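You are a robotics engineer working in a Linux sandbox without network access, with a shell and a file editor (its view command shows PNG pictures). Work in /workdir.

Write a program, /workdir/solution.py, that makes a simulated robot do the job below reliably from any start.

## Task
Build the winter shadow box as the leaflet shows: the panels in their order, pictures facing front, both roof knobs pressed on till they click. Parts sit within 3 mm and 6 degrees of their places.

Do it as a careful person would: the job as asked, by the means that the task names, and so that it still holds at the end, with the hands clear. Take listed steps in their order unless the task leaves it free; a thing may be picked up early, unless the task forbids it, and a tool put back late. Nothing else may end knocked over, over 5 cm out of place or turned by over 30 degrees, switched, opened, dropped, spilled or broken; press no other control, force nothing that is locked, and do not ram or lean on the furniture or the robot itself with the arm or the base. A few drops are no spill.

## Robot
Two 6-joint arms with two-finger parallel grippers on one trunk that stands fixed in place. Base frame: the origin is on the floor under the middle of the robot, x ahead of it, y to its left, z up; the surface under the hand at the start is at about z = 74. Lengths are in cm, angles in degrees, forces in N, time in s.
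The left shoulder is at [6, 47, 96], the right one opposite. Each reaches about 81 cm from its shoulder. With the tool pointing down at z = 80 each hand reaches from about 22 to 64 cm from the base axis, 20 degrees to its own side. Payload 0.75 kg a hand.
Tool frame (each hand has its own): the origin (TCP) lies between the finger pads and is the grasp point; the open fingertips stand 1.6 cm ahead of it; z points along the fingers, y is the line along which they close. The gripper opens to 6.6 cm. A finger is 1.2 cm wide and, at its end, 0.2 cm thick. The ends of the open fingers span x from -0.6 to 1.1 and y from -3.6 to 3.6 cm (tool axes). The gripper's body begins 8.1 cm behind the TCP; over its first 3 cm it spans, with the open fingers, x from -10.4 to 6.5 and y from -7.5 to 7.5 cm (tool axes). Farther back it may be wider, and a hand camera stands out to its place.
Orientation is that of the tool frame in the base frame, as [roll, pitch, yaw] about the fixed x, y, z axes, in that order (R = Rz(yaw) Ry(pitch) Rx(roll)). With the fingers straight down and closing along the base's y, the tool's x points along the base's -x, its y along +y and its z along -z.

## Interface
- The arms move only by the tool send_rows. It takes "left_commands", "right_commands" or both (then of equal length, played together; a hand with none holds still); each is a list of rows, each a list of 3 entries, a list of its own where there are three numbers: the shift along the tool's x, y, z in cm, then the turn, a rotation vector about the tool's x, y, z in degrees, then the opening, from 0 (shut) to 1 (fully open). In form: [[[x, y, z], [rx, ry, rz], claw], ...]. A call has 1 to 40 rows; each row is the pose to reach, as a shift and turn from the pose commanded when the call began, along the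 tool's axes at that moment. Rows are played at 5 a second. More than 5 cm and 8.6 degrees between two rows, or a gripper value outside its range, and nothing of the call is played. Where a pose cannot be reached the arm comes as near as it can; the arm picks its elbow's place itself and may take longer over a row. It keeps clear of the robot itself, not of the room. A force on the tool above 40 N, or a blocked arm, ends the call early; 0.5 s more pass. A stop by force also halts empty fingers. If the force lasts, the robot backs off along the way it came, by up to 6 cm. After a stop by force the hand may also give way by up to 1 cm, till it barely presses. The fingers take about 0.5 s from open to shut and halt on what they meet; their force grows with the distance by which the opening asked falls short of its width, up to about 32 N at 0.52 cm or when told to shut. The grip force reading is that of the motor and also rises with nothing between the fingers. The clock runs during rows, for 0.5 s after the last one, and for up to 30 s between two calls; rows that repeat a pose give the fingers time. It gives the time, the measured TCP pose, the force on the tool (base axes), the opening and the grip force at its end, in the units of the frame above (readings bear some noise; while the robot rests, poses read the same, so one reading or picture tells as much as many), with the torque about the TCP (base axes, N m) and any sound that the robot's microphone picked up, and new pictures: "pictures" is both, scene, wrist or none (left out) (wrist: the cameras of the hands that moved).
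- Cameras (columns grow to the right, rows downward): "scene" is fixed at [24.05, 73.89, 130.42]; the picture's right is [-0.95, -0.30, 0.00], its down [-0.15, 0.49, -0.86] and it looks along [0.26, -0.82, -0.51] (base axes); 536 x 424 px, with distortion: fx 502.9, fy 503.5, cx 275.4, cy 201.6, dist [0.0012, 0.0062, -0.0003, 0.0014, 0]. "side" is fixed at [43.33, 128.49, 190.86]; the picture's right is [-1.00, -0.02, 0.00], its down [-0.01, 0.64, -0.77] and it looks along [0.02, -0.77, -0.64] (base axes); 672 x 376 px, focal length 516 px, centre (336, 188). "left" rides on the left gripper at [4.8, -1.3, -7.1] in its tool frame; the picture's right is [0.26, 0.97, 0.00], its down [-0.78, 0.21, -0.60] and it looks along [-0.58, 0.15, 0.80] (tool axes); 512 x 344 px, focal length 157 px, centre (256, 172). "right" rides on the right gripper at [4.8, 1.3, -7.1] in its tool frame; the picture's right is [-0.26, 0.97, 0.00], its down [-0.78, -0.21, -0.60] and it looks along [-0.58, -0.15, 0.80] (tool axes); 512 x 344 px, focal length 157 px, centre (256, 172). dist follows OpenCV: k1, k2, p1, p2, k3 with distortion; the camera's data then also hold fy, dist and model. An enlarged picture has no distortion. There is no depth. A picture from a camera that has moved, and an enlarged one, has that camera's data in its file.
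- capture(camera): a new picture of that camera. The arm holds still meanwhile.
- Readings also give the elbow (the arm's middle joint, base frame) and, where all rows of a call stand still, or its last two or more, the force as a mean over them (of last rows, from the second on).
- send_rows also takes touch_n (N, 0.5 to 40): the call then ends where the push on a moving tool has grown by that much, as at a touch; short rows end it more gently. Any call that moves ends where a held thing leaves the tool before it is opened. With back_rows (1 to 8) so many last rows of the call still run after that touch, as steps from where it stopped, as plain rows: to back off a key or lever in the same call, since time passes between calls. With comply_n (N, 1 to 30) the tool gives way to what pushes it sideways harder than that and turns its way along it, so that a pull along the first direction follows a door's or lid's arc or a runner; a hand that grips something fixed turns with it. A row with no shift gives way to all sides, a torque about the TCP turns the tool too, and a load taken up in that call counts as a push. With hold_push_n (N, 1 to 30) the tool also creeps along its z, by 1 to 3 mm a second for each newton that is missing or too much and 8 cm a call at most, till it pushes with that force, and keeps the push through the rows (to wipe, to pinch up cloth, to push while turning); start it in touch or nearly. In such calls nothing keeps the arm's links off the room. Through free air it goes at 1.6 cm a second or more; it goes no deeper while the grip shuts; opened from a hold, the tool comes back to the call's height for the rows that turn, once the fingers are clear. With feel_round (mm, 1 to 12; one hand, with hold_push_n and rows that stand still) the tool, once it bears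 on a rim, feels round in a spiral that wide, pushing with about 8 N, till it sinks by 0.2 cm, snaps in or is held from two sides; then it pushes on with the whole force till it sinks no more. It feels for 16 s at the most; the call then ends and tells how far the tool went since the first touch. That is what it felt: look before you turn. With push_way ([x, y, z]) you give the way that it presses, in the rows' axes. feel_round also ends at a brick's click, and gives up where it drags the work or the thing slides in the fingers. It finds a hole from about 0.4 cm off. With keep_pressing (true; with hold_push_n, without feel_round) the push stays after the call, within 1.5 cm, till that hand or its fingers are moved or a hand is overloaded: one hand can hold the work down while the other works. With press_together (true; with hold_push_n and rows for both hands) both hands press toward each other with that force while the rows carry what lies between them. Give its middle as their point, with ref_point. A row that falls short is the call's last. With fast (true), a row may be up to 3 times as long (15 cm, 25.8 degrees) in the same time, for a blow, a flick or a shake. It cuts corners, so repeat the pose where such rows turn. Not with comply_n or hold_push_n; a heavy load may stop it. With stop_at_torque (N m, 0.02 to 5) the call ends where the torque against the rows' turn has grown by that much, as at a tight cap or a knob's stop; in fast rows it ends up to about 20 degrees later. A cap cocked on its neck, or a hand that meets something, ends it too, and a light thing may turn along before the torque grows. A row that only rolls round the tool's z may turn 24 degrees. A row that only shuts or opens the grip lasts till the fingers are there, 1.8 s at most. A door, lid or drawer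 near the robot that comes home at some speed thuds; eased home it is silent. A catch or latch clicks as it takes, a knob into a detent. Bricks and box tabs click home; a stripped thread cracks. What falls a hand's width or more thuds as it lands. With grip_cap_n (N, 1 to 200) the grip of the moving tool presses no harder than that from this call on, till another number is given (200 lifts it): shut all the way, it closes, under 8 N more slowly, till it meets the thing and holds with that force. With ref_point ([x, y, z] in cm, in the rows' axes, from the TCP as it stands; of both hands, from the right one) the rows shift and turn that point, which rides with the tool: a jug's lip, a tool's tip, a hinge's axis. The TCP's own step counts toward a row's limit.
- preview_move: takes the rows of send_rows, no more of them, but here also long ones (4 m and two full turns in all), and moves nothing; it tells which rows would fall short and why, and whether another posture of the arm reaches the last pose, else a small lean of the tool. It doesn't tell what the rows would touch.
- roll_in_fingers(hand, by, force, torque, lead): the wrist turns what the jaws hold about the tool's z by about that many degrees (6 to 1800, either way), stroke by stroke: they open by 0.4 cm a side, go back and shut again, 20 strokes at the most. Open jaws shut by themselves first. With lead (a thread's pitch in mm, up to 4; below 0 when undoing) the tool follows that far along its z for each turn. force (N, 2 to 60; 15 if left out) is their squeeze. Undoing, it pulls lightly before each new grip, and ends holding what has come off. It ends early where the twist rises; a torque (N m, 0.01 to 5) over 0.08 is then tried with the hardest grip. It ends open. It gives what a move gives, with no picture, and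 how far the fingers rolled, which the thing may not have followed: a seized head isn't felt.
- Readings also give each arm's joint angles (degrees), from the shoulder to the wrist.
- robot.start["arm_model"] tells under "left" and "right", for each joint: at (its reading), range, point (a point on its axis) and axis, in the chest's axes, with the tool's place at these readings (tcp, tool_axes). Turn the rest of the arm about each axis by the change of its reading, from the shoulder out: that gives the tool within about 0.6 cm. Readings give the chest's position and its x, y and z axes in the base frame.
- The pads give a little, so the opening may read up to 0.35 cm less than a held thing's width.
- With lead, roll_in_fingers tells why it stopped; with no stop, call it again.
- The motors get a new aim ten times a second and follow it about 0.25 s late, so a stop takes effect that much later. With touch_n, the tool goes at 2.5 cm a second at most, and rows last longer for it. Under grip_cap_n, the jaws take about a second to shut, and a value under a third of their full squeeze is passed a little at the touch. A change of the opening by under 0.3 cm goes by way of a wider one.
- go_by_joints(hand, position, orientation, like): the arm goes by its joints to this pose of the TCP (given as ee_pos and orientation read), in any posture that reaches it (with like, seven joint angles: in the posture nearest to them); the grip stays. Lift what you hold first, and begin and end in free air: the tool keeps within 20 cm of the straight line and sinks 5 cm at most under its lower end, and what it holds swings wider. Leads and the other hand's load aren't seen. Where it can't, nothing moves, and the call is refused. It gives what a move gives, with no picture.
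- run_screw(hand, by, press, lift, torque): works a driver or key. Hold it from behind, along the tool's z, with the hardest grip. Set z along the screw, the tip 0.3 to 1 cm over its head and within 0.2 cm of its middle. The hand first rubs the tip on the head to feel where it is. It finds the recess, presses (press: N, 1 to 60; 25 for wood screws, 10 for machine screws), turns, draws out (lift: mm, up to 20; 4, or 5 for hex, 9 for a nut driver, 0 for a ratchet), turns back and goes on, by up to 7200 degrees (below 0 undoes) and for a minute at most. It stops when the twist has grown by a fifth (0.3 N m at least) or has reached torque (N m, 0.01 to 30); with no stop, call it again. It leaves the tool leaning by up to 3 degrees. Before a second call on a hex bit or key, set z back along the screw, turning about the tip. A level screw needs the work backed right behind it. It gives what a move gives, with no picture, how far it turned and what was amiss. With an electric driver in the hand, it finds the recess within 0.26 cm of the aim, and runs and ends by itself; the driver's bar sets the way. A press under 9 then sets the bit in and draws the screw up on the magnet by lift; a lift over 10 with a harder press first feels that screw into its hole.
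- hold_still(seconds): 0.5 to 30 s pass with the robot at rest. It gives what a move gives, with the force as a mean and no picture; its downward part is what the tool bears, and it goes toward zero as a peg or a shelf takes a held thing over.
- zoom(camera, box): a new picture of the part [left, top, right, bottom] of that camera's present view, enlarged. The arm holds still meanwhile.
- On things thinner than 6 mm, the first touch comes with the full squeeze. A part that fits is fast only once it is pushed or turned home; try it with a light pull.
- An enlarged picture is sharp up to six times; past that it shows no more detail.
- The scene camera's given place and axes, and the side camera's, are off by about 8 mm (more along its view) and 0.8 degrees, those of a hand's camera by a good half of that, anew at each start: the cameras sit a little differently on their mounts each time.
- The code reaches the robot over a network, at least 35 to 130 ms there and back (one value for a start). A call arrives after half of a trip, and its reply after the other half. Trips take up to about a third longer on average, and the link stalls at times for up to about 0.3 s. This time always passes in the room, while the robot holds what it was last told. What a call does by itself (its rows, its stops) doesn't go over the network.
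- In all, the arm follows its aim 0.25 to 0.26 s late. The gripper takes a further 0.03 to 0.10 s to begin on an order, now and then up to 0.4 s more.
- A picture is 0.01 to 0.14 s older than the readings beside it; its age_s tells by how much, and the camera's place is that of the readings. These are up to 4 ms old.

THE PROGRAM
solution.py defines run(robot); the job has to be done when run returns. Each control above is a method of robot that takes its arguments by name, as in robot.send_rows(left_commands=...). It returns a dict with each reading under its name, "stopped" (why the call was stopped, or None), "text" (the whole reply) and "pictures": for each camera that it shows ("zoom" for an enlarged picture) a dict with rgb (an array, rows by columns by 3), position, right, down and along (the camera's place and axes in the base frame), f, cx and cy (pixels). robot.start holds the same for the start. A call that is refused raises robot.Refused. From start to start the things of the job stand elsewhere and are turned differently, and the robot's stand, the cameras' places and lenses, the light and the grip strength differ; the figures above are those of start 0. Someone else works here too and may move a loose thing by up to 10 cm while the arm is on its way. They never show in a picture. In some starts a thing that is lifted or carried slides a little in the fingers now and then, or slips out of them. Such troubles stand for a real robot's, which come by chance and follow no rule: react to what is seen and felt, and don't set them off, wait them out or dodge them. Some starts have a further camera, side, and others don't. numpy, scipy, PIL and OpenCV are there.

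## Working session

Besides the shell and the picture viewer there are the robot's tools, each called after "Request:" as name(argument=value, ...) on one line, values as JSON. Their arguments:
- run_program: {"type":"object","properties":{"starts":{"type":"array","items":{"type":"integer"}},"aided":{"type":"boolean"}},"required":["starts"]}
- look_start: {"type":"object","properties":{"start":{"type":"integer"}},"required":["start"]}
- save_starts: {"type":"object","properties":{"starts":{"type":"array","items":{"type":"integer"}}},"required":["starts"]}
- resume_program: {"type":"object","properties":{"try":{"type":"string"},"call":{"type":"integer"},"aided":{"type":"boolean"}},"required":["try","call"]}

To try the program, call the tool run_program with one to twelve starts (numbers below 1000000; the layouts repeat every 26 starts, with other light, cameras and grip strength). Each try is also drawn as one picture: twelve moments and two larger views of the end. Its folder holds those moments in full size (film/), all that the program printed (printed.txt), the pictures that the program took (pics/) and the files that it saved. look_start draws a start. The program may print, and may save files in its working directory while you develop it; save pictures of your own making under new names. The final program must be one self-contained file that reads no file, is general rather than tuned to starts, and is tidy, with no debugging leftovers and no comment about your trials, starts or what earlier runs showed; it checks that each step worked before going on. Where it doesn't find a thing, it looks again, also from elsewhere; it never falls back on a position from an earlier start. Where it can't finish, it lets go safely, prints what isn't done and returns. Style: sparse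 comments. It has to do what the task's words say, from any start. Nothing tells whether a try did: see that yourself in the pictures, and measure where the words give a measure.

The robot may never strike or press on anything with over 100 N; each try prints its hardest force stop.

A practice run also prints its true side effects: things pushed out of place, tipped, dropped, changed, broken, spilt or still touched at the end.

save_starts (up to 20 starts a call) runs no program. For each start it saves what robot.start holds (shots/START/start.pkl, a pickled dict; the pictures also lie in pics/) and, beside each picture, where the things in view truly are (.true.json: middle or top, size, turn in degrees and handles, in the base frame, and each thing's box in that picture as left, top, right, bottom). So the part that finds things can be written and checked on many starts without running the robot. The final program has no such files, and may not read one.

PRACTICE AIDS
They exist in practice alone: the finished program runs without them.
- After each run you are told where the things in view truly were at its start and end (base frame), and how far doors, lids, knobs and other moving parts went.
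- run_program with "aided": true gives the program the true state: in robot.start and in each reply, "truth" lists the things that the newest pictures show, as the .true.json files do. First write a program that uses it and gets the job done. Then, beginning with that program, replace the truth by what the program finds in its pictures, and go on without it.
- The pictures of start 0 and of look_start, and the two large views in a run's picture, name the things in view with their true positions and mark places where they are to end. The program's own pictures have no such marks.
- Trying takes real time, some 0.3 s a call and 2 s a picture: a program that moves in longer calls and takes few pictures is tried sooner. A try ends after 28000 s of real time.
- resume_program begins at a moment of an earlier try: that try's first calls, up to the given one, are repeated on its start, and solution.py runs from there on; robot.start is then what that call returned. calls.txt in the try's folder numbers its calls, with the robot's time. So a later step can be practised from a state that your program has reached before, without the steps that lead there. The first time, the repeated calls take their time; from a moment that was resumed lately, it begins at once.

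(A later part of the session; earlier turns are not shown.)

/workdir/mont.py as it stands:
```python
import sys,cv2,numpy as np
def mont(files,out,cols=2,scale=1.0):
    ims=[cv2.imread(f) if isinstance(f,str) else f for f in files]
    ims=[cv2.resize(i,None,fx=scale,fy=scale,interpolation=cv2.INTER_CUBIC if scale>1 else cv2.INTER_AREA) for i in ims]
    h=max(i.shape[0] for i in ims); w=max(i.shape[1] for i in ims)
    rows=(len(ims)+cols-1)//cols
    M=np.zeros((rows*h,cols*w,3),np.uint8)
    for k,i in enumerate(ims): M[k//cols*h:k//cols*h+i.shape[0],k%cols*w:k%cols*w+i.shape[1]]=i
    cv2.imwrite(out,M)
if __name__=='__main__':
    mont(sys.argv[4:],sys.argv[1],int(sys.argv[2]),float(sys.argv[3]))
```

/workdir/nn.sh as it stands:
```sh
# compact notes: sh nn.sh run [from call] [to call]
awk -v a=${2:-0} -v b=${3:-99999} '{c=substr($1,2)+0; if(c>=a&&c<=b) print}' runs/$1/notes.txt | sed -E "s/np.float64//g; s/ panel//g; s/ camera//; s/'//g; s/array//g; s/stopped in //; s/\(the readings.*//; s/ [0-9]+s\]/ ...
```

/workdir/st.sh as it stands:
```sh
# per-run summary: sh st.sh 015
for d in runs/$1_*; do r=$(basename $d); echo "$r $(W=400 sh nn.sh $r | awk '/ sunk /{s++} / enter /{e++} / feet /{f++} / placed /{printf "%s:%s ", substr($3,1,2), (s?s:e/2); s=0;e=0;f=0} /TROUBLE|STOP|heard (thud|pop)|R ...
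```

Request:
run_program(starts=[83,102,89,81,73,109,119,120,127,116,115,125], aided=true)

```text
start 83: the program ran to its end; ended at 1218 s after 614 calls; force stops 2, the hardest at 40 N; side effects: none; picture: runs/017_start83/film.png
truly, at the start (base frame, cm): grooved frame middle [49.8, -15.0, 81.3], turned 89.0 degrees; arch panel middle [59.8, 1.8, 79.6], turned -91.0 degrees; snowman panel middle [65.9, -32.7, 79.6], turned -91.0 degrees; fir panel middle [45.5, 2.0, 79.6], turned -91.0 degrees; cottage panel middle [52.1, -32.5, 79.6], turned -91.0 degrees; tower panel middle [66.5, 1.7, 79.6], turned -91.0 degrees; mountain panel middle [59.1, -32.6, 79.6], turned -91.0 degrees; sky panel middle [52.4, 1.9, 79.6], turned -91.0 degrees; roof board middle [55.9, -56.1, 75.6], turned 139.0 degrees; battery tea light middle [40.8, 17.8, 76.4], turned -60.0 degrees; battery tea light middle [68.6, -8.4, 76.4], turned 16.0 degrees; roof knob middle [45.8, -35.7, 75.6], turned -2.0 degrees; roof knob middle [43.7, -43.0, 75.6], turned 57.0 degrees; slotted kit board middle [55.3, -15.4, 75.1], turned -91.0 degrees
truly, at the end (base frame, cm): grooved frame middle [29.6, -0.1, 80.7], turned -91.0 degrees; arch panel middle [30.5, -23.6, 79.0], turned 47.0 degrees; snowman panel middle [23.4, 0.0, 80.8], turned -91.0 degrees; fir panel middle [25.2, 0.0, 80.8], turned -91.0 degrees; cottage panel middle [27.0, 0.0, 80.8], turned -91.0 degrees; tower panel middle [28.8, 0.0, 80.8], turned -91.0 degrees; mountain panel middle [30.6, -0.1, 80.8], turned -91.0 degrees; sky panel middle [32.3, -0.1, 80.8], turned -91.0 degrees; roof board middle [56.1, -55.6, 75.6], turned 140.0 degrees; battery tea light middle [36.1, 3.7, 77.6], turned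 104.0 degrees; battery tea light middle [36.0, -4.1, 77.6], turned 96.0 degrees; roof knob middle [45.4, -35.5, 75.6], turned -1.0 degrees; roof knob middle [43.5, -42.8, 75.6], turned 59.0 degrees; slotted kit board middle [54.3, -14.8, 75.1], turned -89.0 degrees
Stopped: the arch panel does not enter its groove. Not done: arch panel, roof, knob 1, knob 2.
cpu 184 wall 1988

start 102: the program ran to its end; ended at 992 s after 496 calls; force stops 2, the hardest at 40 N; side effects: none; picture: runs/017_start102/film.png
truly, at the start (base frame, cm): grooved frame middle [37.7, -7.5, 81.1], turned -14.0 degrees; arch panel middle [59.8, 11.2, 79.6], turned -90.0 degrees; snowman panel middle [66.4, -23.2, 79.6], turned -90.0 degrees; fir panel middle [45.5, 11.2, 79.6], turned -90.0 degrees; cottage panel middle [52.6, -23.2, 79.6], turned -90.0 degrees; tower panel middle [66.5, 11.2, 79.6], turned -90.0 degrees; mountain panel middle [59.6, -23.2, 79.6], turned -90.0 degrees; sky panel middle [52.3, 11.2, 79.6], turned -90.0 degrees; roof board middle [62.6, -47.6, 75.6], turned -171.0 degrees; battery tea light middle [39.2, 15.6, 76.2], turned 109.0 degrees; battery tea light middle [58.3, 32.0, 76.4], turned 149.0 degrees; roof knob middle [45.1, -25.0, 75.6], turned 90.0 degrees; roof knob middle [45.1, -33.0, 75.6], turned 90.0 degrees; slotted kit board middle [55.6, -6.0, 75.1], turned -90.0 degrees
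truly, at the end (base frame, cm): grooved frame middle [30.5, 0.4, 80.7], turned -88.0 degrees; arch panel middle [22.6, 0.3, 80.8], turned -89.0 degrees; snowman panel middle [24.4, 0.3, 80.8], turned -88.0 degrees; fir panel middle [26.2, 0.3, 80.8], turned -88.0 degrees; cottage panel middle [28.0, 0.3, 80.8], turned -88.0 degrees; tower panel middle [29.7, 0.4, 80.8], turned -88.0 degrees; mountain panel middle [31.6, 0.5, 80.8], turned -88.0 degrees; sky panel middle [33.3, 0.5, 80.8], turned -89.0 degrees; roof board middle [28.0, 0.4, 87.0], turned -89.0 degrees; battery tea light middle [36.9, 4.5, 77.6], turned 93.0 degrees; battery tea light middle [37.2, -3.3, 77.6], turned 44.0 degrees; roof knob middle [28.1, -6.7, 87.4], turned -29.0 degrees; roof knob middle [27.8, 7.5, 87.4], turned -14.0 degrees
The shadow box is built.
cpu 182 wall 1580

start 89: the program ran to its end; ended at 1265 s after 648 calls; force stops 6, the hardest at 40 N; side effects: none; picture: runs/017_start89/film.png
truly, at the start (base frame, cm): grooved frame middle [61.9, -7.2, 81.3], turned -84.0 degrees; arch panel middle [59.7, 10.2, 79.6], turned -90.0 degrees; snowman panel middle [66.3, -24.2, 79.6], turned -90.0 degrees; fir panel middle [45.5, 10.2, 79.6], turned -90.0 degrees; cottage panel middle [52.5, -24.2, 79.6], turned -90.0 degrees; tower panel middle [66.5, 10.2, 79.6], turned -90.0 degrees; mountain panel middle [59.5, -24.2, 79.6], turned -90.0 degrees; sky panel middle [52.3, 10.2, 79.6], turned -90.0 degrees; roof board middle [68.7, -45.4, 75.7], turned 85.0 degrees; battery tea light middle [41.2, -4.5, 76.4], turned -89.0 degrees; battery tea light middle [30.0, 4.7, 75.8], turned -38.0 degrees; roof knob middle [44.9, -27.1, 75.6], turned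 86.0 degrees; roof knob middle [45.0, -34.0, 75.6], turned 90.0 degrees; slotted kit board middle [55.5, -7.0, 75.1], turned -90.0 degrees
truly, at the end (base frame, cm): grooved frame middle [29.8, 0.2, 80.7], turned -91.0 degrees; arch panel middle [21.8, 0.2, 80.8], turned -91.0 degrees; snowman panel middle [23.5, 0.2, 80.8], turned -90.0 degrees; fir panel middle [25.4, 0.1, 80.8], turned -91.0 degrees; cottage panel middle [27.2, 0.1, 80.8], turned -90.0 degrees; tower panel middle [29.0, 0.1, 80.8], turned -91.0 degrees; mountain panel middle [30.8, 0.1, 80.8], turned -91.0 degrees; sky panel middle [32.6, 0.0, 80.8], turned -91.0 degrees; roof board middle [27.3, 0.1, 87.0], turned 89.0 degrees; battery tea light middle [36.3, 4.1, 77.6], turned 16.0 degrees; battery tea light middle [36.2, -3.9, 77.6], turned -144.0 degrees; roof knob middle [27.2, 7.3, 87.4], turned 95.0 degrees; roof knob middle [27.1, -6.9, 87.4], turned -21.0 degrees
The shadow box is built.
cpu 165 wall 1913

start 81: the program ran to its end; ended at 1015 s after 525 calls; force stops 1, the hardest at 40 N; side effects: none; picture: runs/017_start81/film.png
truly, at the start (base frame, cm): grooved frame middle [56.8, -1.3, 81.3], turned -91.0 degrees; arch panel middle [59.7, 15.9, 79.6], turned -91.0 degrees; snowman panel middle [65.8, -18.6, 79.6], turned -91.0 degrees; fir panel middle [45.5, 16.1, 79.6], turned -91.0 degrees; cottage panel middle [52.0, -18.4, 79.6], turned -91.0 degrees; tower panel middle [66.5, 15.8, 79.6], turned -91.0 degrees; mountain panel middle [59.0, -18.5, 79.6], turned -91.0 degrees; sky panel middle [52.3, 16.0, 79.6], turned -91.0 degrees; roof board middle [61.9, -40.1, 75.7], turned -120.0 degrees; battery tea light middle [41.2, 35.5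, 76.4], turned -139.0 degrees; battery tea light middle [53.1, 34.5, 76.4], turned -172.0 degrees; roof knob middle [44.5, -20.1, 75.6], turned 89.0 degrees; roof knob middle [43.4, -29.8, 75.6], turned 133.0 degrees; slotted kit board middle [55.2, -1.2, 75.1], turned -91.0 degrees
truly, at the end (base frame, cm): grooved frame middle [29.8, -0.6, 80.7], turned -90.0 degrees; arch panel middle [21.8, -0.6, 80.8], turned -90.0 degrees; snowman panel middle [23.6, -0.6, 80.8], turned -90.0 degrees; fir panel middle [25.4, -0.6, 80.8], turned -90.0 degrees; cottage panel middle [27.2, -0.6, 80.8], turned -90.0 degrees; tower panel middle [28.9, -0.6, 80.8], turned -90.0 degrees; mountain panel middle [30.8, -0.7, 80.8], turned -90.0 degrees; sky panel middle [32.6, -0.7, 80.8], turned -90.0 degrees; roof board middle [27.3, -0.6, 87.0], turned -90.0 degrees; battery tea light middle [36.2, -4.5, 77.6], turned 71.0 degrees; battery tea light middle [36.2, 3.4, 77.6], turned 133.0 degrees; roof knob middle [27.2, -7.7, 87.4], turned -31.0 degrees; roof knob middle [27.1, 6.5, 87.4], turned 34.0 degrees
The shadow box is built.
cpu 148 wall 1588

start 73: the program ran to its end; ended at 1332 s after 691 calls; force stops 15, the hardest at 40 N; side effects: none; picture: runs/017_start73/film.png
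truly, at the start (base frame, cm): grooved frame middle [57.1, -2.0, 81.3], turned -90.0 degrees; arch panel middle [59.7, 15.2, 79.6], turned -90.0 degrees; snowman panel middle [66.3, -19.2, 79.6], turned -90.0 degrees; fir panel middle [45.5, 15.2, 79.6], turned -90.0 degrees; cottage panel middle [52.5, -19.2, 79.6], turned -90.0 degrees; tower panel middle [66.5, 15.2, 79.6], turned -90.0 degrees; mountain panel middle [59.5, -19.2, 79.6], turned -90.0 degrees; sky panel middle [52.3, 15.2, 79.6], turned -90.0 degrees; roof board middle [58.6, -38.2, 75.7], turned -103.0 degrees; battery tea light middle [35.5, -2.9, 75.8], turned 141.0 degrees; battery tea light middle [34.7, 5.3, 75.8], turned 14.0 degrees; roof knob middle [45.0, -21.0, 75.6], turned 90.0 degrees; roof knob middle [45.0, -29.0, 75.6], turned 90.0 degrees; folded blue t-shirt middle [59.7, 75.0, 77.1], turned -89.0 degrees; folded blue t-shirt middle [60.7, 75.4, 75.0], turned -91.0 degrees
truly, at the end (base frame, cm): grooved frame middle [29.5, 0.0, 80.7], turned -90.0 degrees; arch panel middle [21.5, 0.0, 80.8], turned -90.0 degrees; snowman panel middle [23.3, -0.1, 80.8], turned -90.0 degrees; fir panel middle [25.1, 0.0, 80.8], turned -89.0 degrees; cottage panel middle [26.9, -0.1, 80.8], turned -89.0 degrees; tower panel middle [28.7, -0.1, 80.8], turned -89.0 degrees; mountain panel middle [30.5, -0.1, 80.8], turned -90.0 degrees; sky panel middle [32.3, 0.0, 80.8], turned -89.0 degrees; roof board middle [27.0, 0.0, 87.0], turned -90.0 degrees; battery tea light middle [36.0, 4.0, 77.6], turned -115.0 degrees; battery tea light middle [36.0, -3.9, 77.6], turned -94.0 degrees; roof knob middle [27.0, -7.1, 87.4], turned -22.0 degrees; roof knob middle [26.9, 7.1, 87.4], turned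 -12.0 degrees
The shadow box is built.
cpu 203 wall 2128

start 109: the program ran to its end; ended at 1098 s after 561 calls; force stops 7, the hardest at 40 N; side effects: none; picture: runs/017_start109/film.png
truly, at the start (base frame, cm): grooved frame middle [49.8, -15.0, 81.3], turned 89.0 degrees; arch panel middle [59.8, 1.8, 79.6], turned -91.0 degrees; snowman panel middle [65.9, -32.7, 79.6], turned -91.0 degrees; fir panel middle [45.5, 2.0, 79.6], turned -91.0 degrees; cottage panel middle [52.1, -32.5, 79.6], turned -91.0 degrees; tower panel middle [66.5, 1.7, 79.6], turned -91.0 degrees; mountain panel middle [59.1, -32.6, 79.6], turned -91.0 degrees; sky panel middle [52.4, 1.9, 79.6], turned -91.0 degrees; roof board middle [55.9, -56.1, 75.6], turned 139.0 degrees; battery tea light middle [40.8, 17.8, 76.4], turned -60.0 degrees; battery tea light middle [68.6, -8.4, 76.4], turned 16.0 degrees; roof knob middle [45.8, -35.7, 75.6], turned -2.0 degrees; roof knob middle [43.7, -43.0, 75.6], turned 57.0 degrees; slotted kit board middle [55.3, -15.4, 75.1], turned -91.0 degrees
truly, at the end (base frame, cm): grooved frame middle [28.8, 0.2, 80.7], turned -88.0 degrees; arch panel middle [20.8, -0.2, 80.8], turned -88.0 degrees; snowman panel middle [22.6, 0.0, 80.8], turned -88.0 degrees; fir panel middle [24.4, 0.1, 80.8], turned -88.0 degrees; cottage panel middle [26.2, 0.0, 80.8], turned -88.0 degrees; tower panel middle [28.0, 0.2, 80.8], turned -88.0 degrees; mountain panel middle [29.8, 0.2, 80.8], turned -88.0 degrees; sky panel middle [31.6, 0.3, 80.8], turned -88.0 degrees; roof board middle [26.2, 0.1, 87.0], turned 92.0 degrees; battery tea light middle [35.1, 4.4, 77.6], turned 106.0 degrees; battery tea light middle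 [35.4, -3.5, 77.6], turned -104.0 degrees; roof knob middle [25.9, 7.2, 87.4], turned -105.0 degrees; roof knob middle [26.5, -7.0, 87.4], turned 91.0 degrees; slotted kit board middle [53.6, -15.8, 75.1], turned -89.0 degrees
The shadow box is built.
cpu 156 wall 1693

start 119: the program ran to its end; ended at 1156 s after 621 calls; force stops 3, the hardest at 40 N; side effects: none; picture: runs/017_start119/film.png
truly, at the start (base frame, cm): grooved frame middle [44.0, -11.1, 81.1], turned -81.0 degrees; arch panel middle [64.7, 10.2, 79.6], turned -90.0 degrees; snowman panel middle [71.3, -24.2, 79.6], turned -90.0 degrees; fir panel middle [50.5, 10.2, 79.6], turned -90.0 degrees; cottage panel middle [57.5, -24.2, 79.6], turned -90.0 degrees; tower panel middle [71.5, 10.2, 79.6], turned -90.0 degrees; mountain panel middle [64.5, -24.2, 79.6], turned -90.0 degrees; sky panel middle [57.3, 10.2, 79.6], turned -90.0 degrees; roof board middle [58.3, -44.8, 75.7], turned 16.0 degrees; battery tea light middle [51.9, 20.6, 76.4], turned 19.0 degrees; battery tea light middle [63.2, 37.3, 75.8], turned -76.0 degrees; roof knob middle [50.4, -27.8, 75.6], turned -107.0 degrees; roof knob middle [49.9, -32.4, 75.6], turned 135.0 degrees; folded blue t-shirt middle [64.7, 70.1, 77.1], turned -89.0 degrees; folded blue t-shirt middle [65.7, 70.5, 75.0], turned -91.0 degrees; slotted kit board middle [60.5, -7.0, 75.1], turned -90.0 degrees
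truly, at the end (base frame, cm): grooved frame middle [31.7, -0.2, 80.7], turned -91.0 degrees; arch panel middle [33.8, 27.2, 74.1], turned 134.0 degrees; snowman panel middle [25.4, -0.2, 80.8], turned -91.0 degrees; fir panel middle [27.3, -0.2, 80.8], turned -91.0 degrees; cottage panel middle [29.1, -0.1, 80.8], turned -91.0 degrees; tower panel middle [30.8, -0.2, 80.8], turned -91.0 degrees; mountain panel middle [32.7, -0.2, 80.8], turned -91.0 degrees; sky panel middle [34.5, -0.3, 80.8], turned -91.0 degrees; roof board middle [57.7, -44.5, 75.7], turned 18.0 degrees; battery tea light middle [38.2, 3.6, 77.6], turned -57.0 degrees; battery tea light middle [38.1, -4.4, 77.6], turned -121.0 degrees; roof knob middle [49.4, -27.7, 75.6], turned -106.0 degrees; roof knob middle [49.0, -32.3, 75.6], turned 137.0 degrees
Stopped: the arch panel does not enter its groove. Not done: arch panel, roof, knob 1, knob 2.
cpu 182 wall 1787

start 120: the program ran to its end; ended at 1364 s after 744 calls; force stops 1, the hardest at 40 N; side effects: none; picture: runs/017_start120/film.png
truly, at the start (base frame, cm): grooved frame middle [45.3, -11.4, 81.1], turned 99.0 degrees; arch panel middle [64.7, 10.2, 79.6], turned -90.0 degrees; snowman panel middle [71.3, -24.2, 79.6], turned -90.0 degrees; fir panel middle [50.5, 10.2, 79.6], turned -90.0 degrees; cottage panel middle [57.5, -24.2, 79.6], turned -90.0 degrees; tower panel middle [71.5, 10.2, 79.6], turned -90.0 degrees; mountain panel middle [64.5, -24.2, 79.6], turned -90.0 degrees; sky panel middle [57.3, 10.2, 79.6], turned -90.0 degrees; roof board middle [64.8, -44.8, 75.7], turned -80.0 degrees; battery tea light middle [55.2, 34.0, 75.8], turned 120.0 degrees; battery tea light middle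 [47.9, 32.6, 76.2], turned -122.0 degrees; roof knob middle [50.0, -26.0, 75.6], turned 90.0 degrees; roof knob middle [50.0, -34.0, 75.6], turned 90.0 degrees; slotted kit board middle [60.5, -7.0, 75.1], turned -90.0 degrees
truly, at the end (base frame, cm): grooved frame middle [30.9, -0.7, 80.7], turned -89.0 degrees; arch panel middle [22.9, -0.9, 80.8], turned -89.0 degrees; snowman panel middle [24.7, -0.8, 80.8], turned -89.0 degrees; fir panel middle [26.5, -0.8, 80.8], turned -89.0 degrees; cottage panel middle [28.3, -0.7, 80.8], turned -89.0 degrees; tower panel middle [30.1, -0.7, 80.8], turned -89.0 degrees; mountain panel middle [31.9, -0.6, 80.8], turned -89.0 degrees; sky panel middle [33.8, -0.6, 80.8], turned -89.0 degrees; roof board middle [28.4, -0.7, 87.0], turned 91.0 degrees; battery tea light middle [37.5, -4.5, 77.6], turned -42.0 degrees; battery tea light middle [37.3, 3.4, 77.6], turned 35.0 degrees; roof knob middle [28.5, -7.9, 87.4], turned -29.0 degrees; roof knob middle [28.2, 6.3, 87.4], turned -61.0 degrees
The shadow box is built.
cpu 189 wall 2093

start 127: the program ran to its end; ended at 1206 s after 594 calls; force stops 8, the hardest at 40 N; side effects: none; picture: runs/017_start127/film.png
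truly, at the start (base frame, cm): grooved frame middle [39.2, -6.7, 81.1], turned 94.0 degrees; arch panel middle [64.0, 12.8, 79.6], turned -89.0 degrees; snowman panel middle [71.3, -21.5, 79.6], turned -89.0 degrees; fir panel middle [49.8, 12.5, 79.6], turned -89.0 degrees; cottage panel middle [57.5, -21.8, 79.6], turned -89.0 degrees; tower panel middle [70.8, 12.9, 79.6], turned -89.0 degrees; mountain panel middle [64.5, -21.6, 79.6], turned -89.0 degrees; sky panel middle [56.6, 12.6, 79.6], turned -89.0 degrees; roof board middle [57.2, -43.5, 75.7], turned 159.0 degrees; battery tea light middle [52.0, 30.5, 76.4], turned 4.0 degrees; battery tea light middle [71.9, 29.5, 76.4], turned -24.0 degrees; roof knob middle [51.0, -22.5, 75.6], turned 178.0 degrees; roof knob middle [50.2, -31.7, 75.6], turned 91.0 degrees; folded blue t-shirt middle [64.7, 70.0, 77.1], turned -89.0 degrees; folded blue t-shirt middle [65.7, 70.4, 75.0], turned -91.0 degrees; slotted kit board middle [60.2, -4.5, 75.1], turned -89.0 degrees
truly, at the end (base frame, cm): grooved frame middle [31.4, 0.3, 80.7], turned -91.0 degrees; arch panel middle [62.8, 12.2, 79.6], turned -90.0 degrees; snowman panel middle [25.5, 0.3, 87.5], turned -69.0 degrees; fir panel middle [27.0, 0.3, 80.8], turned -91.0 degrees; cottage panel middle [28.9, 0.2, 80.8], turned -91.0 degrees; tower panel middle [30.6, 0.2, 80.8], turned -91.0 degrees; mountain panel middle [32.4, 0.3, 80.8], turned -91.0 degrees; sky panel middle [34.2, 0.2, 80.8], turned -91.0 degrees; roof board middle [54.6, -43.8, 75.7], turned 158.0 degrees; battery tea light middle [38.0, 4.1, 77.6], turned -11.0 degrees; battery tea light middle [37.9, -3.9, 77.6], turned -131.0 degrees; roof knob middle [48.7, -22.6, 75.6],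 turned 176.0 degrees; roof knob middle [47.8, -31.8, 75.6], turned 90.0 degrees
Stopped: the snowman panel is not where it was. Not done: snowman panel, arch panel, roof, knob 1, knob 2.
cpu 213 wall 1903

start 116: the program ran to its end; ended at 2026 s after 748 calls; force stops 2, the hardest at 40 N; side effects: none; picture: runs/017_start116/film.png
truly, at the start (base frame, cm): grooved frame middle [57.1, -7.1, 81.3], turned -91.0 degrees; arch panel middle [60.0, 10.1, 79.6], turned -91.0 degrees; snowman panel middle [66.1, -24.4, 79.6], turned -91.0 degrees; fir panel middle [45.8, 10.3, 79.6], turned -91.0 degrees; cottage panel middle [52.3, -24.2, 79.6], turned -91.0 degrees; tower panel middle [66.8, 10.0, 79.6], turned -91.0 degrees; mountain panel middle [59.3, -24.3, 79.6], turned -91.0 degrees; sky panel middle [52.6, 10.2, 79.6], turned -91.0 degrees; roof board middle [63.0, -46.8, 75.7], turned 53.0 degrees; battery tea light middle [48.4, 30.8, 76.4], turned -174.0 degrees; battery tea light middle [67.7, 25.2, 76.4], turned 166.0 degrees; roof knob middle [45.0, -27.2, 75.6], turned -169.0 degrees; roof knob middle [44.6, -33.9, 75.6], turned 89.0 degrees; slotted kit board middle [55.5, -7.0, 75.1], turned -91.0 degrees
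truly, at the end (base frame, cm): grooved frame middle [29.8, -0.9, 80.7], turned -90.0 degrees; arch panel middle [21.8, -0.9, 80.8], turned -90.0 degrees; snowman panel middle [23.6, -0.8, 80.8], turned -90.0 degrees; fir panel middle [25.4, -0.8, 80.8], turned -90.0 degrees; cottage panel middle [27.2, -0.9, 80.8], turned -90.0 degrees; tower panel middle [29.0, -0.8, 80.8], turned -90.0 degrees; mountain panel middle [30.8, -0.9, 80.8], turned -90.0 degrees; sky panel middle [32.6, -0.9, 80.8], turned -90.0 degrees; roof board middle [29.2, -7.5, 88.2], turned 88.0 degrees; battery tea light middle [36.2, 3.1, 77.6], turned 157.0 degrees; battery tea light middle [36.3, -4.8, 77.6], turned 76.0 degrees; roof knob middle [43.5, -27.2, 75.6], turned -169.0 degrees; roof knob middle [43.1, -33.9, 75.6], turned 89.0 degrees
Stopped: the roof is not to be found. Not done: roof, knob 1, knob 2.
cpu 803 wall 3028

start 115: the program ran to its end; ended at 1384 s after 733 calls; force stops 6, the hardest at 40 N; side effects: none; picture: runs/017_start115/film.png
truly, at the start (base frame, cm): grooved frame middle [61.9, -7.2, 81.3], turned -84.0 degrees; arch panel middle [59.7, 10.2, 79.6], turned -90.0 degrees; snowman panel middle [66.3, -24.2, 79.6], turned -90.0 degrees; fir panel middle [45.5, 10.2, 79.6], turned -90.0 degrees; cottage panel middle [52.5, -24.2, 79.6], turned -90.0 degrees; tower panel middle [66.5, 10.2, 79.6], turned -90.0 degrees; mountain panel middle [59.5, -24.2, 79.6], turned -90.0 degrees; sky panel middle [52.3, 10.2, 79.6], turned -90.0 degrees; roof board middle [68.7, -45.4, 75.7], turned 85.0 degrees; battery tea light middle [41.2, -4.5, 76.4], turned -89.0 degrees; battery tea light middle [30.0, 4.7, 75.8], turned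 -38.0 degrees; roof knob middle [44.9, -27.1, 75.6], turned 86.0 degrees; roof knob middle [45.0, -34.0, 75.6], turned 90.0 degrees; slotted kit board middle [55.5, -7.0, 75.1], turned -90.0 degrees
truly, at the end (base frame, cm): grooved frame middle [29.1, -0.3, 80.7], turned -89.0 degrees; arch panel middle [21.1, -0.4, 80.8], turned -89.0 degrees; snowman panel middle [22.9, -0.4, 80.8], turned -89.0 degrees; fir panel middle [24.7, -0.4, 80.8], turned -90.0 degrees; cottage panel middle [26.5, -0.4, 80.8], turned -89.0 degrees; tower panel middle [28.3, -0.3, 80.8], turned -90.0 degrees; mountain panel middle [30.1, -0.4, 80.8], turned -89.0 degrees; sky panel middle [31.9, -0.4, 80.8], turned -89.0 degrees; roof board middle [26.6, -0.4, 87.0], turned 91.0 degrees; battery tea light middle [35.5, 3.7, 77.6], turned 16.0 degrees; battery tea light middle [35.6, -4.2, 77.6], turned -144.0 degrees; roof knob middle [26.4, 6.8, 87.4], turned -21.0 degrees; roof knob middle [26.6, -7.4, 87.4], turned -30.0 degrees
The shadow box is built.
cpu 202 wall 2102

start 125: the program ran to its end; ended at 910 s after 471 calls; force stops 4, the hardest at 40 N; side effects: none; picture: runs/017_start125/film.png
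truly, at the start (base frame, cm): grooved frame middle [57.1, -2.0, 81.3], turned -90.0 degrees; arch panel middle [59.7, 15.2, 79.6], turned -90.0 degrees; snowman panel middle [66.3, -19.2, 79.6], turned -90.0 degrees; fir panel middle [45.5, 15.2, 79.6], turned -90.0 degrees; cottage panel middle [52.5, -19.2, 79.6], turned -90.0 degrees; tower panel middle [66.5, 15.2, 79.6], turned -90.0 degrees; mountain panel middle [59.5, -19.2, 79.6], turned -90.0 degrees; sky panel middle [52.3, 15.2, 79.6], turned -90.0 degrees; roof board middle [58.6, -38.2, 75.7], turned -103.0 degrees; battery tea light middle [35.5, -2.9, 75.8], turned 141.0 degrees; battery tea light middle [34.7, 5.3, 75.8], turned 14.0 degrees; roof knob middle [45.0, -21.0, 75.6], turned 90.0 degrees; roof knob middle [45.0, -29.0, 75.6], turned 90.0 degrees; slotted kit board middle [55.5, -2.0, 75.1], turned -90.0 degrees
truly, at the end (base frame, cm): grooved frame middle [29.4, 0.2, 80.7], turned -90.0 degrees; arch panel middle [58.0, 15.1, 79.6], turned -90.0 degrees; snowman panel middle [24.1, 0.8, 88.0], turned -87.0 degrees; fir panel middle [25.1, 0.3, 80.8], turned -90.0 degrees; cottage panel middle [26.8, 0.2, 80.8], turned -90.0 degrees; tower panel middle [28.6, 0.2, 80.8], turned -90.0 degrees; mountain panel middle [30.5, 0.1, 80.8], turned -90.0 degrees; sky panel middle [32.2, 0.2, 80.8], turned -90.0 degrees; roof board middle [57.0, -38.2, 75.7], turned -103.0 degrees; battery tea light middle [35.8, 4.1, 77.6], turned -114.0 degrees; battery tea light middle [35.9, -3.9, 77.6], turned -93.0 degrees; roof knob middle [43.2, -21.1, 75.6], turned 90.0 degrees; roof knob middle [43.3, -29.1, 75.6], turned 90.0 degrees
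Stopped: the snowman panel cannot be pressed down. Not done: snowman panel, arch panel, roof, knob 1, knob 2.
cpu 150 wall 1434
```

```bash
cd /workdir && sh st.sh 017 | cut -c1-900
```

```text
017_start102 [77 TROUBLE the tea light is not to be seen at th] te:1 te:1 sk:1 mo:1 [237 STOP row 10 left hand : the force on the too] [238 STOP row 8 left hand : the force on the tool] to:1 co:1 fi:1 sn:1 ar:1 ro:1 kn:1 kn:1 
017_start109 te:1 te:1 sk:1 mo:1 [210 STOP row 12 left hand : the force on the too] [212 STOP row 12 left hand : the force on the too] to:1 co:1 fi:1 sn:1 [339 STOP row 11 right hand : the force on the to] [340 STOP row 13 right hand : the force on the to] [341 STOP row 7 right hand : the force on the too] [342 STOP row 8 right hand : the force on the too] [343 STOP row 13 right hand : the force on the to] [411 TROUBLE the arch does not enter its groove] ar:5.5 ro:1 kn:1 kn:1 
017_start115 [83 STOP row 3 right hand : the force on the tool] [84 STOP row 5 right hand : the force on the tool] te:0 te:1 sk:1 mo:1 [239 STOP row 9 left hand : the force on the tool] [240 STOP row 11 left hand : the force on the too] [241 STOP row 15 left hand : the arm was blocked;] [242 STOP row 7 left hand : the force on the tool] [243 STOP row 10 left hand : the force on the too] [299 TROUBLE the tower does not enter its groove] [358 TROUBLE the tower does not enter its groove] to:9 [460 TROUBLE the cottage does not enter its groov] co:3.5 fi:1 sn:1 ar:1 ro:1 kn:1 kn:1 
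017_start116 te:1 te:1 sk:1 mo:1 [205 STOP row 11 left hand : the force on the too] [206 STOP row 13 left hand : the force on the too] to:1.5 co:1 fi:1 [367 TROUBLE the snowman does not enter its groov] sn:7.5 ar:1 [472 STOP row 26 right hand : the held thing left] [472 SOUND heard thud] [472 TROUBLE the roof has slipped from the finger] [543 TROUBLE the roof is not to be found] [611 TROUBLE the roof is not to be found] [679 TROUBLE the roof is not to be found] [747 TROUBLE the roof is not to be found] 
017_start119 te:1 te:1 sk:1 mo:1 [198 STOP row 10 left hand : the force on the too] [199 STOP row 6 left hand : the force on the tool] [200 STOP row 7 left hand : the force on the tool] to:1 co:1 fi:1 sn:1 [389 TROUBLE the arch does not enter its groove] [445 TROUBLE the arch does not enter its groove] [500 TROUBLE the arch does not enter its groove] [559 TROUBLE the arch does not enter its groove] [610 TROUBLE the arch does not enter its groove] 
017_start120 te:1 te:1 sk:1.5 mo:1 to:1 co:1 fi:1 [306 STOP row 11 right hand : the force on the to] sn:1 ar:3 [526 TROUBLE the roof does not go down into its p] [642 TROUBLE the roof does not go down into its p] ro:19 kn:1 kn:1 
017_start125 te:1 te:1 sk:1 mo:1 [238 STOP row 11 left hand : the force on the too] [240 STOP row 3 left hand : the force on the tool] to:1 co:1 [301 TROUBLE the fir is not where it was] fi:1 [350 STOP row 11 right hand : the force on the to] [351 STOP row 6 right hand : the force on the too] [417 TROUBLE the snowman does not enter its groov] sn:7.5 [469 TROUBLE the snowman cannot be pressed down] [469 TROUBLE the snowman cannot be pressed down] [469 TROUBLE the snowman cannot be pressed down] [469 TROUBLE the snowman cannot be pressed down] 
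017_start127 te:1 te:1 sk:1 [194 STOP row 12 right hand : the force on the to] [195 STOP row 12 right hand : the force on the to] mo:1 [232 STOP row 11 left hand : the force on the too] [233 STOP row 6 left hand : the force on the tool] [234 STOP row 7 left hand : the force on the tool] [235 STOP row 7 left hand : the force on the tool] to:3 co:1 fi:1 [357 STOP row 11 right hand : the force on the to] [410 TROUBLE the snowman does not enter its groov] [465 TROUBLE the snowman does not enter its groov] [516 TROUBLE the snowman does not enter its groov] [565 TROUBLE the snowman does not enter its groov] [583 STOP row 7 right hand : the force on the too] sn:18 [593 TROUBLE the snowman is not where it was] 
017_start73 [55 TROUBLE the tea light is not where it was] te:1 te:1 sk:1 mo:1 [244 STOP row 9 left hand : the force on the tool] [245 STOP row 9 left hand : the force on the tool] [246 STOP row 5 left hand : the force on the tool] [247 STOP row 11 left hand : the force on the too] [248 STOP row 8 left hand : the force on the tool] [249 STOP row 10 left hand : the force on the too] [250 STOP row 6 left hand : the force on the tool] [251 STOP row 8 left hand : the force on the tool] [252 STOP row 6 left hand : the force on the tool] [252 TROUBLE the tower does not come up] to:1 co:1 fi:1 [351 STOP row 10 right hand : the force on the to] [352 STOP row 8 right hand : the force on the too] [353 STOP row 8 right hand : the force on the too] [354 STOP row 6 right hand : the force on the too] [355 STOP row 6 right hand : the force on the too] [356 STOP row 5 right hand : the force on the too] 
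017_start81 [55 TROUBLE the tea light is not where it was] te:1 te:1 sk:1 mo:1 [207 STOP row 10 left hand : the force on the too] to:1 co:1 fi:1 [361 TROUBLE the snowman does not enter its groov] sn:5 ar:1 ro:1 kn:1 kn:1 
017_start83 [37 TROUBLE the fingers have missed the frame] [41 TROUBLE the frame is not where it was] te:1 te:1 sk:1 mo:1 [218 STOP row 11 left hand : the force on the too] [219 STOP row 13 left hand : the force on the too] to:1 co:1 fi:1 sn:1 [388 TROUBLE the left arm cannot reach] [465 TROUBLE the arch does not enter its groove] [487 TROUBLE the left arm cannot reach] [550 TROUBLE the arch does not enter its groove] [603 TROUBLE the arch does not enter its groove] 
017_start89 [84 STOP row 3 right hand : the force on the tool] [85 STOP row 4 right hand : the force on the tool] [86 STOP row 4 right hand : the force on the tool] [87 STOP row 4 right hand : the force on the tool] te:1 te:1 sk:1 mo:1 [252 STOP row 9 left hand : the force on the tool] [253 STOP row 9 left hand : the force on the tool] [254 STOP row 14 left hand : the arm was blocked;] to:1 co:1.5 fi:1 [434 TROUBLE the snowman does not enter its groov] sn:4.5 ar:3 ro:2 kn:1 kn:1 
```

```bash
cd /workdir && sh nn.sh 017_start119 185 215; echo; sh nn.sh 017_start119 318 392
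```

```text
 185 look left {frame .87 sky .56 mountain .88 tea light .86} 
 186 look right {board .9 frame .81 sky .85 mountain .95 fir .81 tea light .85} 
 186 placed mountain -.01 .01 .01 -.07 -.09 -.01 | 32.4 -.4 80.8 -91 T 32.6 .0 80.8 -90.0 0 | 31.4 -.4 80.7 -91 T 31.6 -.1 80.7 -90.0 0 
 186 CHECKPOINT
 186 choose tower left 13.5 -6.67 -.56 8.67 .66 .48 -.57 36 -16. -15. 33. -56. 38. -108. 
 189 look left {board .91 tower .89 snowman .9 arch .94} 
 191 look left {board .9 tower .88 snowman .9 arch .94} 
 195 reach tower .12 -.05 .1 
 196 gap .64 19.89 -5.1 -3.23 33.2
 197 prise 23.4 -8. -6.8 .62
 198 STOP row 10 left hand : the force on the tool passed its limit at 40 N 
 198 rise 4.3 -.33 .13 .45 -3.2 .9 1. .61
 199 STOP row 6 left hand : the force on the tool passed its limit at 40 N 
 199 rise 4.3 -.42 .12 .53 3. -1.1 -1. .61
 200 STOP row 7 left hand : the force on the tool passed its limit at 40 N 
 200 rise 4.3 -.25 .12 1.65 -6.4 2.1 4.3 .13
 201 rise 4.3 .1 .02 6.61 9.1 -3.2 -8. .13
 202 look left {board .91 roof .66 tower .88 cottage .62 snowman .86 arch .86} 
 202 snug .13 -.53 -.07 -.37 -.32 6.32 .02 
 202 use 4.48
 203 watch 40 30 25
 205 look right {frame .92 sky .65 mountain .92 tower .95 tea light .94} 
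 206 look left {board .9 frame .87 roof .62 tower .95 cottage .81 snowman .73} 
 206 feet -.2 .03 4.09 -.26 .08 5.33 -5.38 -0. 7.79 | 30.8 .4 95.6 -91 T 30.7 .5 95.7 -90.0 6 
 208 align 0 -.4 .03 3.54 -.41 .08 3.66 -.5 -.06 3.59 -> .22 .27 .04 .21 .3 .15 .12 .17 .09 
 209 look right {frame .91 sky .64 mountain .91 tower .95 tea light .95} 
 210 look left {board .9 frame .85 roof .6 sky .68 tower .93 cottage .84} 
 210 feet .44 .45 .52 .37 .5 1.81 -5.41 0. 7.84 | 31.2 -.2 92. -91 T 31.1 -.1 92.1 -90.0 6 
 214 align 1 .24 .45 -.03 .22 .5 .14 .1 .33 .04 -> .05 .02 .08 .05 .03 .07 .06 -.05 .07 
 215 enter .1 .03 .1 .1 -.03 .1 .1 -.08 .1 2.1 -2.1 5. 

 318 look left {frame .88 sky .75 mountain .85 tower .9 cottage .93 fir .8 snowman .92 tea light .8} 
 319 look right {board .71 frame .71 sky .92 mountain .9 tower .96 cottage .93 fir .91 snowman .92} 
 319 placed snowman .04 -.01 .01 -.02 .26 .08 | 25.7 -.5 80.8 -91 T 25.5 -.2 80.8 -90.0 0 | 31.9 -.6 80.7 -91 T 31.8 -.2 80.7 -91.0 0 
 319 CHECKPOINT
 319 choose arch left 7.4 -6.74 -.31 8.81 .72 .26 -.64 20 -16. -22. 43. -55. 52. -100. 
 322 look left {board .86 frame .65 arch .85 knob .94} 
 324 look left {board .86 frame .62 roof .91 arch .77 knob .95} 
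 328 reach arch -.07 -.07 -.12 
 329 gap .53 2.17 .48 3.49 32.7
 330 prise 24.4 -6.1 -11.1 .46
 331 rise 4.4 -.92 .21 .44 16.9 -4.8 -23.6 .43
 332 rise 4.4 -.9 .16 .92 15.2 -4. -24.5 .29
 333 rise 4.4 -.03 -0. 6.07 .6 -.1 -6. .13
 334 look left {board .41 frame .61 roof .66 arch .93 tea light .8} MISSED knob 
 334 snug .13 .13 -.3 -.11 -.91 -.8 -.82 
 334 use 2.64
 335 watch 40 30 25
 337 look right {frame .87 sky .93 mountain .87 tower .95 cottage .87 fir .91 snowman .93 arch .92} 
 338 look left {board .82 frame .8 roof .8 sky .85 mountain .71 tower .9 cottage .89 fir .81 arch .92 knob .92} 
 338 feet .18 .34 4.2 .16 .31 4.89 -5.28 .03 8.05 | 24.9 -.1 95.4 -92 T 24.1 -.2 95.6 -91.0 3 
 340 align 0 -.02 .34 3.65 .01 .31 3.22 .33 .19 3.46 -> .26 -.52 -.07 .24 -.49 .05 .16 -.52 -.02 
 341 look right {frame .84 sky .97 mountain .87 tower .94 cottage .85 fir .92 snowman .93 arch .91} 
 342 look left {board .77 frame .79 sky .92 mountain .85 tower .89 cottage .93 fir .86 snowman .99 arch .91 knob .91} 
 342 feet .4 .16 .54 .34 .14 1.76 -5.31 .02 8. | 24.8 -0. 92. -92 T 23.9 -.1 92.1 -91.0 5 
 348 align 2 .2 .16 -.01 .19 .14 .1 .11 .11 .03 -> .11 -.13 -0. .11 -.18 0. .11 -.13 0. 
 349 enter .21 -.07 .3 .2 -.03 .41 .12 -.06 .35 1.4 -4.9 5.3 
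 350 enter -.03 .14 .33 -.04 .14 .44 -.12 .09 .38 -6.9 12.7 4.9 
 351 look right {frame .79 sky .93 mountain .9 tower .94 cottage .9 fir .9 snowman .74 arch .8} 
 352 look left {board .91 frame .68 sky .9 mountain .9 tower .91 cottage .7 fir .9 snowman .96 arch .89} 
 352 feet .88 .9 -2.04 .71 .78 .03 -5.24 .06 7.99 | 25.6 -.2 89.8 -93 T 24.7 -.2 90.0 -92.0 9 
 355 align 0 .68 .9 -2.59 .56 .78 -1.64 -.12 .89 -2.21 -> .04 -.34 -.01 .03 -.19 .01 .02 -.29 0. 
 356 look right {frame .86 sky .93 mountain .9 tower .94 cottage .9 fir .9 snowman .54 arch .73} 
 357 look left {board .64 frame .78 sky .92 mountain .81 tower .96 cottage .81 fir .81 snowman .94 arch .58} 
 357 feet .18 .2 .19 .12 .7 1.38 -5.22 .24 8.45 | 25.3 .2 91.6 -90 T 24.5 .0 92.3 -90.0 6 
 362 align 1 -.02 .2 -.36 -.03 .7 -.29 -.09 .53 -.33 -> .01 -.12 .05 .01 -.07 .07 -0. -.11 .06 
 363 enter -.03 .03 -.01 -.03 .06 -.01 -.03 .03 -.01 2.1 -1.7 5.1 
 364 enter .69 .29 1.65 .67 .49 2.14 .3 .31 1.87 -6.8 15.1 14.2 
 365 look right {frame .84 sky .97 mountain .91 tower .95 cottage .92 fir .95 snowman .59 arch .79} 
 366 look left {board .86 frame .78 sky .93 mountain .84 tower .96 cottage .92 fir .83 snowman .95 tea light .63} MISSED arch 
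 366 feet .41 1.06 -.27 .41 1.35 .01 -5.39 .35 8.1 | 25.8 -.5 90.7 -91 T 24.9 -.4 90.9 -93.0 0 
 369 align 0 .21 1.06 -.82 .26 1.35 -1.66 .9 1.02 -1.2 -> .04 -.01 .05 .03 .03 .05 .03 -.01 .05 
 370 look right {frame .85 sky .97 mountain .92 tower .94 cottage .92 fir .95 snowman .73 arch .78} 
 371 look left {board .82 frame .78 sky .88 mountain .82 tower .95 cottage .9 fir .78 snowman .97 arch .49 tea light .78 knob .92} 
 371 feet .69 .89 .31 .5 .81 2.49 -5.16 .36 8.35 | 25.5 .1 92.1 -92 T 24.8 -.1 92.8 -93.0 10 
 374 align 0 .49 .89 -.24 .35 .81 .83 -.41 .72 .19 -> .12 -.49 -.09 .12 -.46 -.07 .11 -.45 -.08 
 375 look right {frame .87 sky .98 mountain .91 tower .94 cottage .91 fir .94 snowman .8 arch .75} 
 376 look left {board .62 frame .75 sky .89 mountain .87 tower .93 cottage .91 fir .83 snowman .98 arch .44} 
 376 feet .31 .14 .47 .26 .18 1.67 -5.25 .42 8.38 | 24.9 .1 91.8 -92 T 24.2 -.1 92.5 -93.0 5 
 382 align 2 .11 .14 -.08 .1 .18 0. .04 .17 -.05 -> -.08 -.16 -.16 -.08 -.16 -.17 -.07 -.16 -.16 
 383 enter .03 -.02 .03 .03 -.07 .03 .03 -.03 .03 2.4 -2. 5.8 
 384 enter .48 .5 1.57 .46 .69 2.02 .12 .49 1.78 -8.5 16.8 12.2 
 385 look right {frame .85 sky .97 mountain .9 tower .96 cottage .93 fir .93 snowman .69 arch .85} 
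 386 look left {board .73 frame .72 sky .89 mountain .86 tower .94 cottage .96 fir .87 tea light .86} MISSED arch 
 386 feet .34 1.37 -.41 .33 1.58 -0. -5.46 .47 8.05 | 26.1 -.4 90.6 -91 T 25.2 -.2 90.8 -93.0 1 
 389 align 0 .14 1.37 -.96 .18 1.58 -1.67 .71 1.3 -1.28 -> .06 -.23 -.02 .06 -.17 -0. .05 -.21 -.01 
 389 TROUBLE the arch does not enter its groove
 390 rise 1.5 -.23 .01 1.34 -1.1 1.6 -8.8 .13
 390 use 1.58
 391 watch 40 30 25
 392 look right {frame .86 sky .98 mountain .9 tower .97 cottage .91 fir .93 snowman .87 arch .86} 
```

```bash
cd /workdir && for r in runs/016_* runs/017_*; do r=$(basename $r); W=300 sh nn.sh $r | grep -E "choose (tower|snowman|arch|mountain|cottage)| snug | prise | use |hand over" | awk -v r=$r '/choose/{n=$3;a=$4;ask=$12; line=$0} /snug/{print r, n, a, "ask", ask, $0}' ; done | cut -c1-150
```

```text
016_start101 mountain right ask -12  223 snug .16 .06 -.15 -.35 -.55 .39 .35 
016_start101 tower left ask 28  256 snug .13 -.14 -.16 -.44 -.3 .58 -.66 
016_start101 snowman right ask -28  349 snug .13 -.35 -.29 -.09 -1.18 3.34 -.15 
016_start101 arch left ask 16  382 snug .16 .45 -.17 .34 -.94 -2.09 -.36 
016_start63 tower left ask 24  244 snug .17 -.18 .01 -.52 .15 1.24 .18 
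016_start63 snowman right ask -16  347 snug .17 1.05 -.16 -1.07 .17 -5.81 .9 
016_start73 tower left ask 20  232 snug .15 .09 -0. .02 -.06 -.59 .46 
016_start73 snowman right ask -12  329 snug .12 -.5 -.26 -.18 -.88 4.95 -.79 
016_start81 tower left ask 20  189 snug .16 -.68 -.21 -.71 -.42 4.82 -.86 
016_start81 snowman right ask -12  280 snug .16 .84 -.24 -1.24 -.58 -3.21 .29 
016_start86 tower left ask 16  212 snug .14 -.37 -.13 -.38 -.13 2.94 -.46 
016_start86 snowman right ask -16  303 snug .16 1.27 -.25 -1.31 -.03 -6.08 1.21 
016_start89 tower left ask 20  245 snug .15 -.04 -.07 -.17 -.16 .48 -.23 
016_start89 snowman right ask -16  349 snug .12 1.09 -.25 -.89 -.23 -5.62 1.43 
016_start93 tower left ask 36  203 snug .15 -.78 -.1 -.36 -.34 5.76 -.72 
016_start93 snowman right ask -24  299 snug .17 .86 -.26 -.98 -.3 -5.35 1.63 
016_start93 arch left ask 20  329 snug .17 .36 -.22 -.01 -.97 -2.29 -.17 
016_start94 mountain right ask -12  165 snug .12 .55 -.16 -.58 -.53 -3.35 .12 
016_start94 tower left ask 36  198 snug .12 -.49 -.15 -.72 -.15 4.73 -.63 
016_start94 snowman right ask -28  295 snug .15 .99 -.26 -.94 -.41 -4.53 1.27 
016_start94 arch left ask 20  325 snug .18 .38 -.13 -.12 -.48 -3.3 -.28 
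016_start97 tower left ask 20  211 snug .17 -.02 -.06 -.11 -.23 -.49 -.1 
016_start97 snowman right ask -16  304 snug .17 1.06 -.11 -.86 -1.49 -6.99 -1.07 
017_start102 tower left ask 20  240 snug .19 -.11 -.21 -.21 -.56 .31 -.9 
017_start102 snowman right ask -16  334 snug .16 1.23 -.16 -.94 -.04 -8.01 1.24 
017_start109 tower left ask 28  214 snug .12 -.22 -.14 -.36 -.21 1.46 -.88 
017_start109 arch right ask -12  345 snug .2 -.18 -.27 -.15 -1.08 1.39 .36 
017_start115 tower left ask 20  245 snug .17 -.03 -.12 -.08 -.28 .44 -.73 
017_start115 snowman right ask -16  526 snug .14 1.49 -.25 -1.38 -.17 -9.24 1.3 
017_start116 tower left ask 24  208 snug .13 -.12 -.19 -.27 -.45 1.06 -.92 
017_start116 snowman right ask -12  312 snug .17 1.56 -.27 -1.41 -.39 -8.34 1.5 
017_start119 tower left ask 36  202 snug .13 -.53 -.07 -.37 -.32 6.32 .02 
017_start119 snowman right ask -28  297 snug .13 .43 -.25 -.95 -.71 -1.63 -.34 
017_start119 arch left ask 20  334 snug .13 .13 -.3 -.11 -.91 -.8 -.82 
017_start120 mountain right ask -8  180 snug .17 .26 -.3 -.3 -.98 -.99 1.18 
017_start120 tower left ask 36  212 snug .17 -.47 -.01 -.68 -.16 3.74 .9 
017_start120 snowman right ask -28  308 snug .17 1.1 -.13 -1.89 -2.64 -7.53 .07 
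017_start120 arch left ask 20  344 snug .17 .27 -.19 -.37 -.68 -.92 .09 
017_start125 tower left ask 16  242 snug .17 -.18 -.19 -.19 -.5 1.21 -.89 
017_start125 snowman right ask -12  353 snug .14 1.09 -.26 -1.11 -.35 -7.54 1.81 
017_start127 mountain right ask -12  198 snug .14 .27 -.08 -.39 -.22 -1.46 .09 
017_start127 tower left ask 32  237 snug .12 -.02 -.09 -.1 -.01 1.62 -.86 
017_start127 snowman right ask -24  359 snug .14 .27 -.23 -.97 -.79 -1.9 -.46 
017_start73 snowman right ask -12  358 snug .12 -.04 -.25 -.04 -.95 1.03 -.57 
017_start81 tower left ask 20  209 snug .16 -.38 -.2 -.48 -.48 2.87 -.82 
017_start81 snowman right ask -12  300 snug .16 1.47 -.28 -1.26 -.41 -7.83 1.66 
017_start83 tower left ask 28  221 snug .15 -.14 -.14 -.25 -.08 1.01 -.9 
017_start83 arch left ask 12  349 snug .19 -.02 -.11 -.34 -.35 -.23 .21 
017_start89 tower left ask 20  256 snug .15 -.28 -.11 -.27 -.38 3.48 -.74 
017_start89 snowman right ask -12  367 snug .12 .48 -.21 -.57 -.82 -1.5 -.15 
```

```bash
cd /workdir && cat v/b.py v/pic.py; R=runs/017_start119; python3 mont.py /tmp/m.png 3 1.0 $R/o0341.jpg $R/o0351.jpg $R/o0365.jpg $R/o0342.jpg $R/o0352.jpg $R/o0366.jpg; python3 v/b.py 017_start119 left 342 352
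```

```text
import pickle,sys,numpy as np
L=pickle.load(open(f'runs/{sys.argv[1]}/log.pkl','rb')); h=sys.argv[2]
for i in range(int(sys.argv[3]),int(sys.argv[4])+1):
    n,k,d=L[i]
    if isinstance(d,str) or h+'_ee_pos' not in d: print(i,n); continue
    r=k.get(h+'_commands'); print(i,n,d['time'],len(r or []),r and np.round(r[-1][0],1),{a:b for a,b in k.items() if 'comm' not in a},d[h+'_ee_pos'],d[h+'_force'],d[h+'_finger_gap'],d[h+'_gripper_force'],d.get('heard',''),d['stopped'] or '')
# python3 v/pic.py RUN out scale call...   raw pictures of calls
import pickle,sys,cv2,numpy as np
L=pickle.load(open(f'/workdir/runs/{sys.argv[1]}/log.pkl','rb')); s=float(sys.argv[3]); ims=[]
for c in sys.argv[4:]:
    d=L[int(c)][2]; p=list(d['pictures'].values())[0]; im=cv2.imdecode(p['rgb'],1)[...,::-1]
    im=cv2.resize(np.ascontiguousarray(im),None,fx=s,fy=s,interpolation=cv2.INTER_CUBIC); cv2.putText(im,c,(4,14),0,.5,(0,0,255),2); ims.append(im)
n=max(1,int(1900//ims[0].shape[1])); ims+=[ims[0]*0]*(-len(ims)%min(n,len(ims)))
cv2.imwrite(sys.argv[2],np.vstack([np.hstack(ims[i:i+n]) for i in range(0,len(ims),n)]))
342 zoom
343 send_rows 663.4 2 [ 2.2 -0.3 -1.5] {} [24.26, 7.37, 96.0] [-1.4, 0.3, -7.3] 0.13 33.2  
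344 send_rows 666.6 13 [-2.3  0.4  1.3] {} [24.38, 7.25, 95.19] [3.8, -1.3, 4.8] 0.13 32.8  
345 send_rows 667.5 2 [ 2.3 -0.5 -1.5] {} [24.54, 7.64, 96.01] [-3.0, -0.2, -8.6] 0.13 33.2  
346 send_rows 671.0 14 [-2.3  0.3  1.4] {} [24.58, 7.32, 95.19] [1.7, -0.4, 4.8] 0.13 32.6  
347 send_rows 671.9 2 [ 2.3 -0.5 -1.5] {} [24.84, 7.68, 95.98] [-2.3, 0.0, -8.9] 0.13 33.2  
348 send_rows 675.3 14 [-2.3  0.3  1.4] {} [24.85, 7.27, 95.24] [2.7, -2.1, 6.1] 0.13 33.0  
349 send_rows 677.0 6 [-1.  -0.3  0.5] {} [24.98, 7.24, 94.31] [1.4, -4.9, 5.3] 0.13 32.8  
350 send_rows 679.8 11 [-0.8 -0.3  1.1] {} [25.19, 7.16, 92.67] [-6.9, 12.7, 4.9] 0.13 32.4  
351 zoom
352 zoom
```

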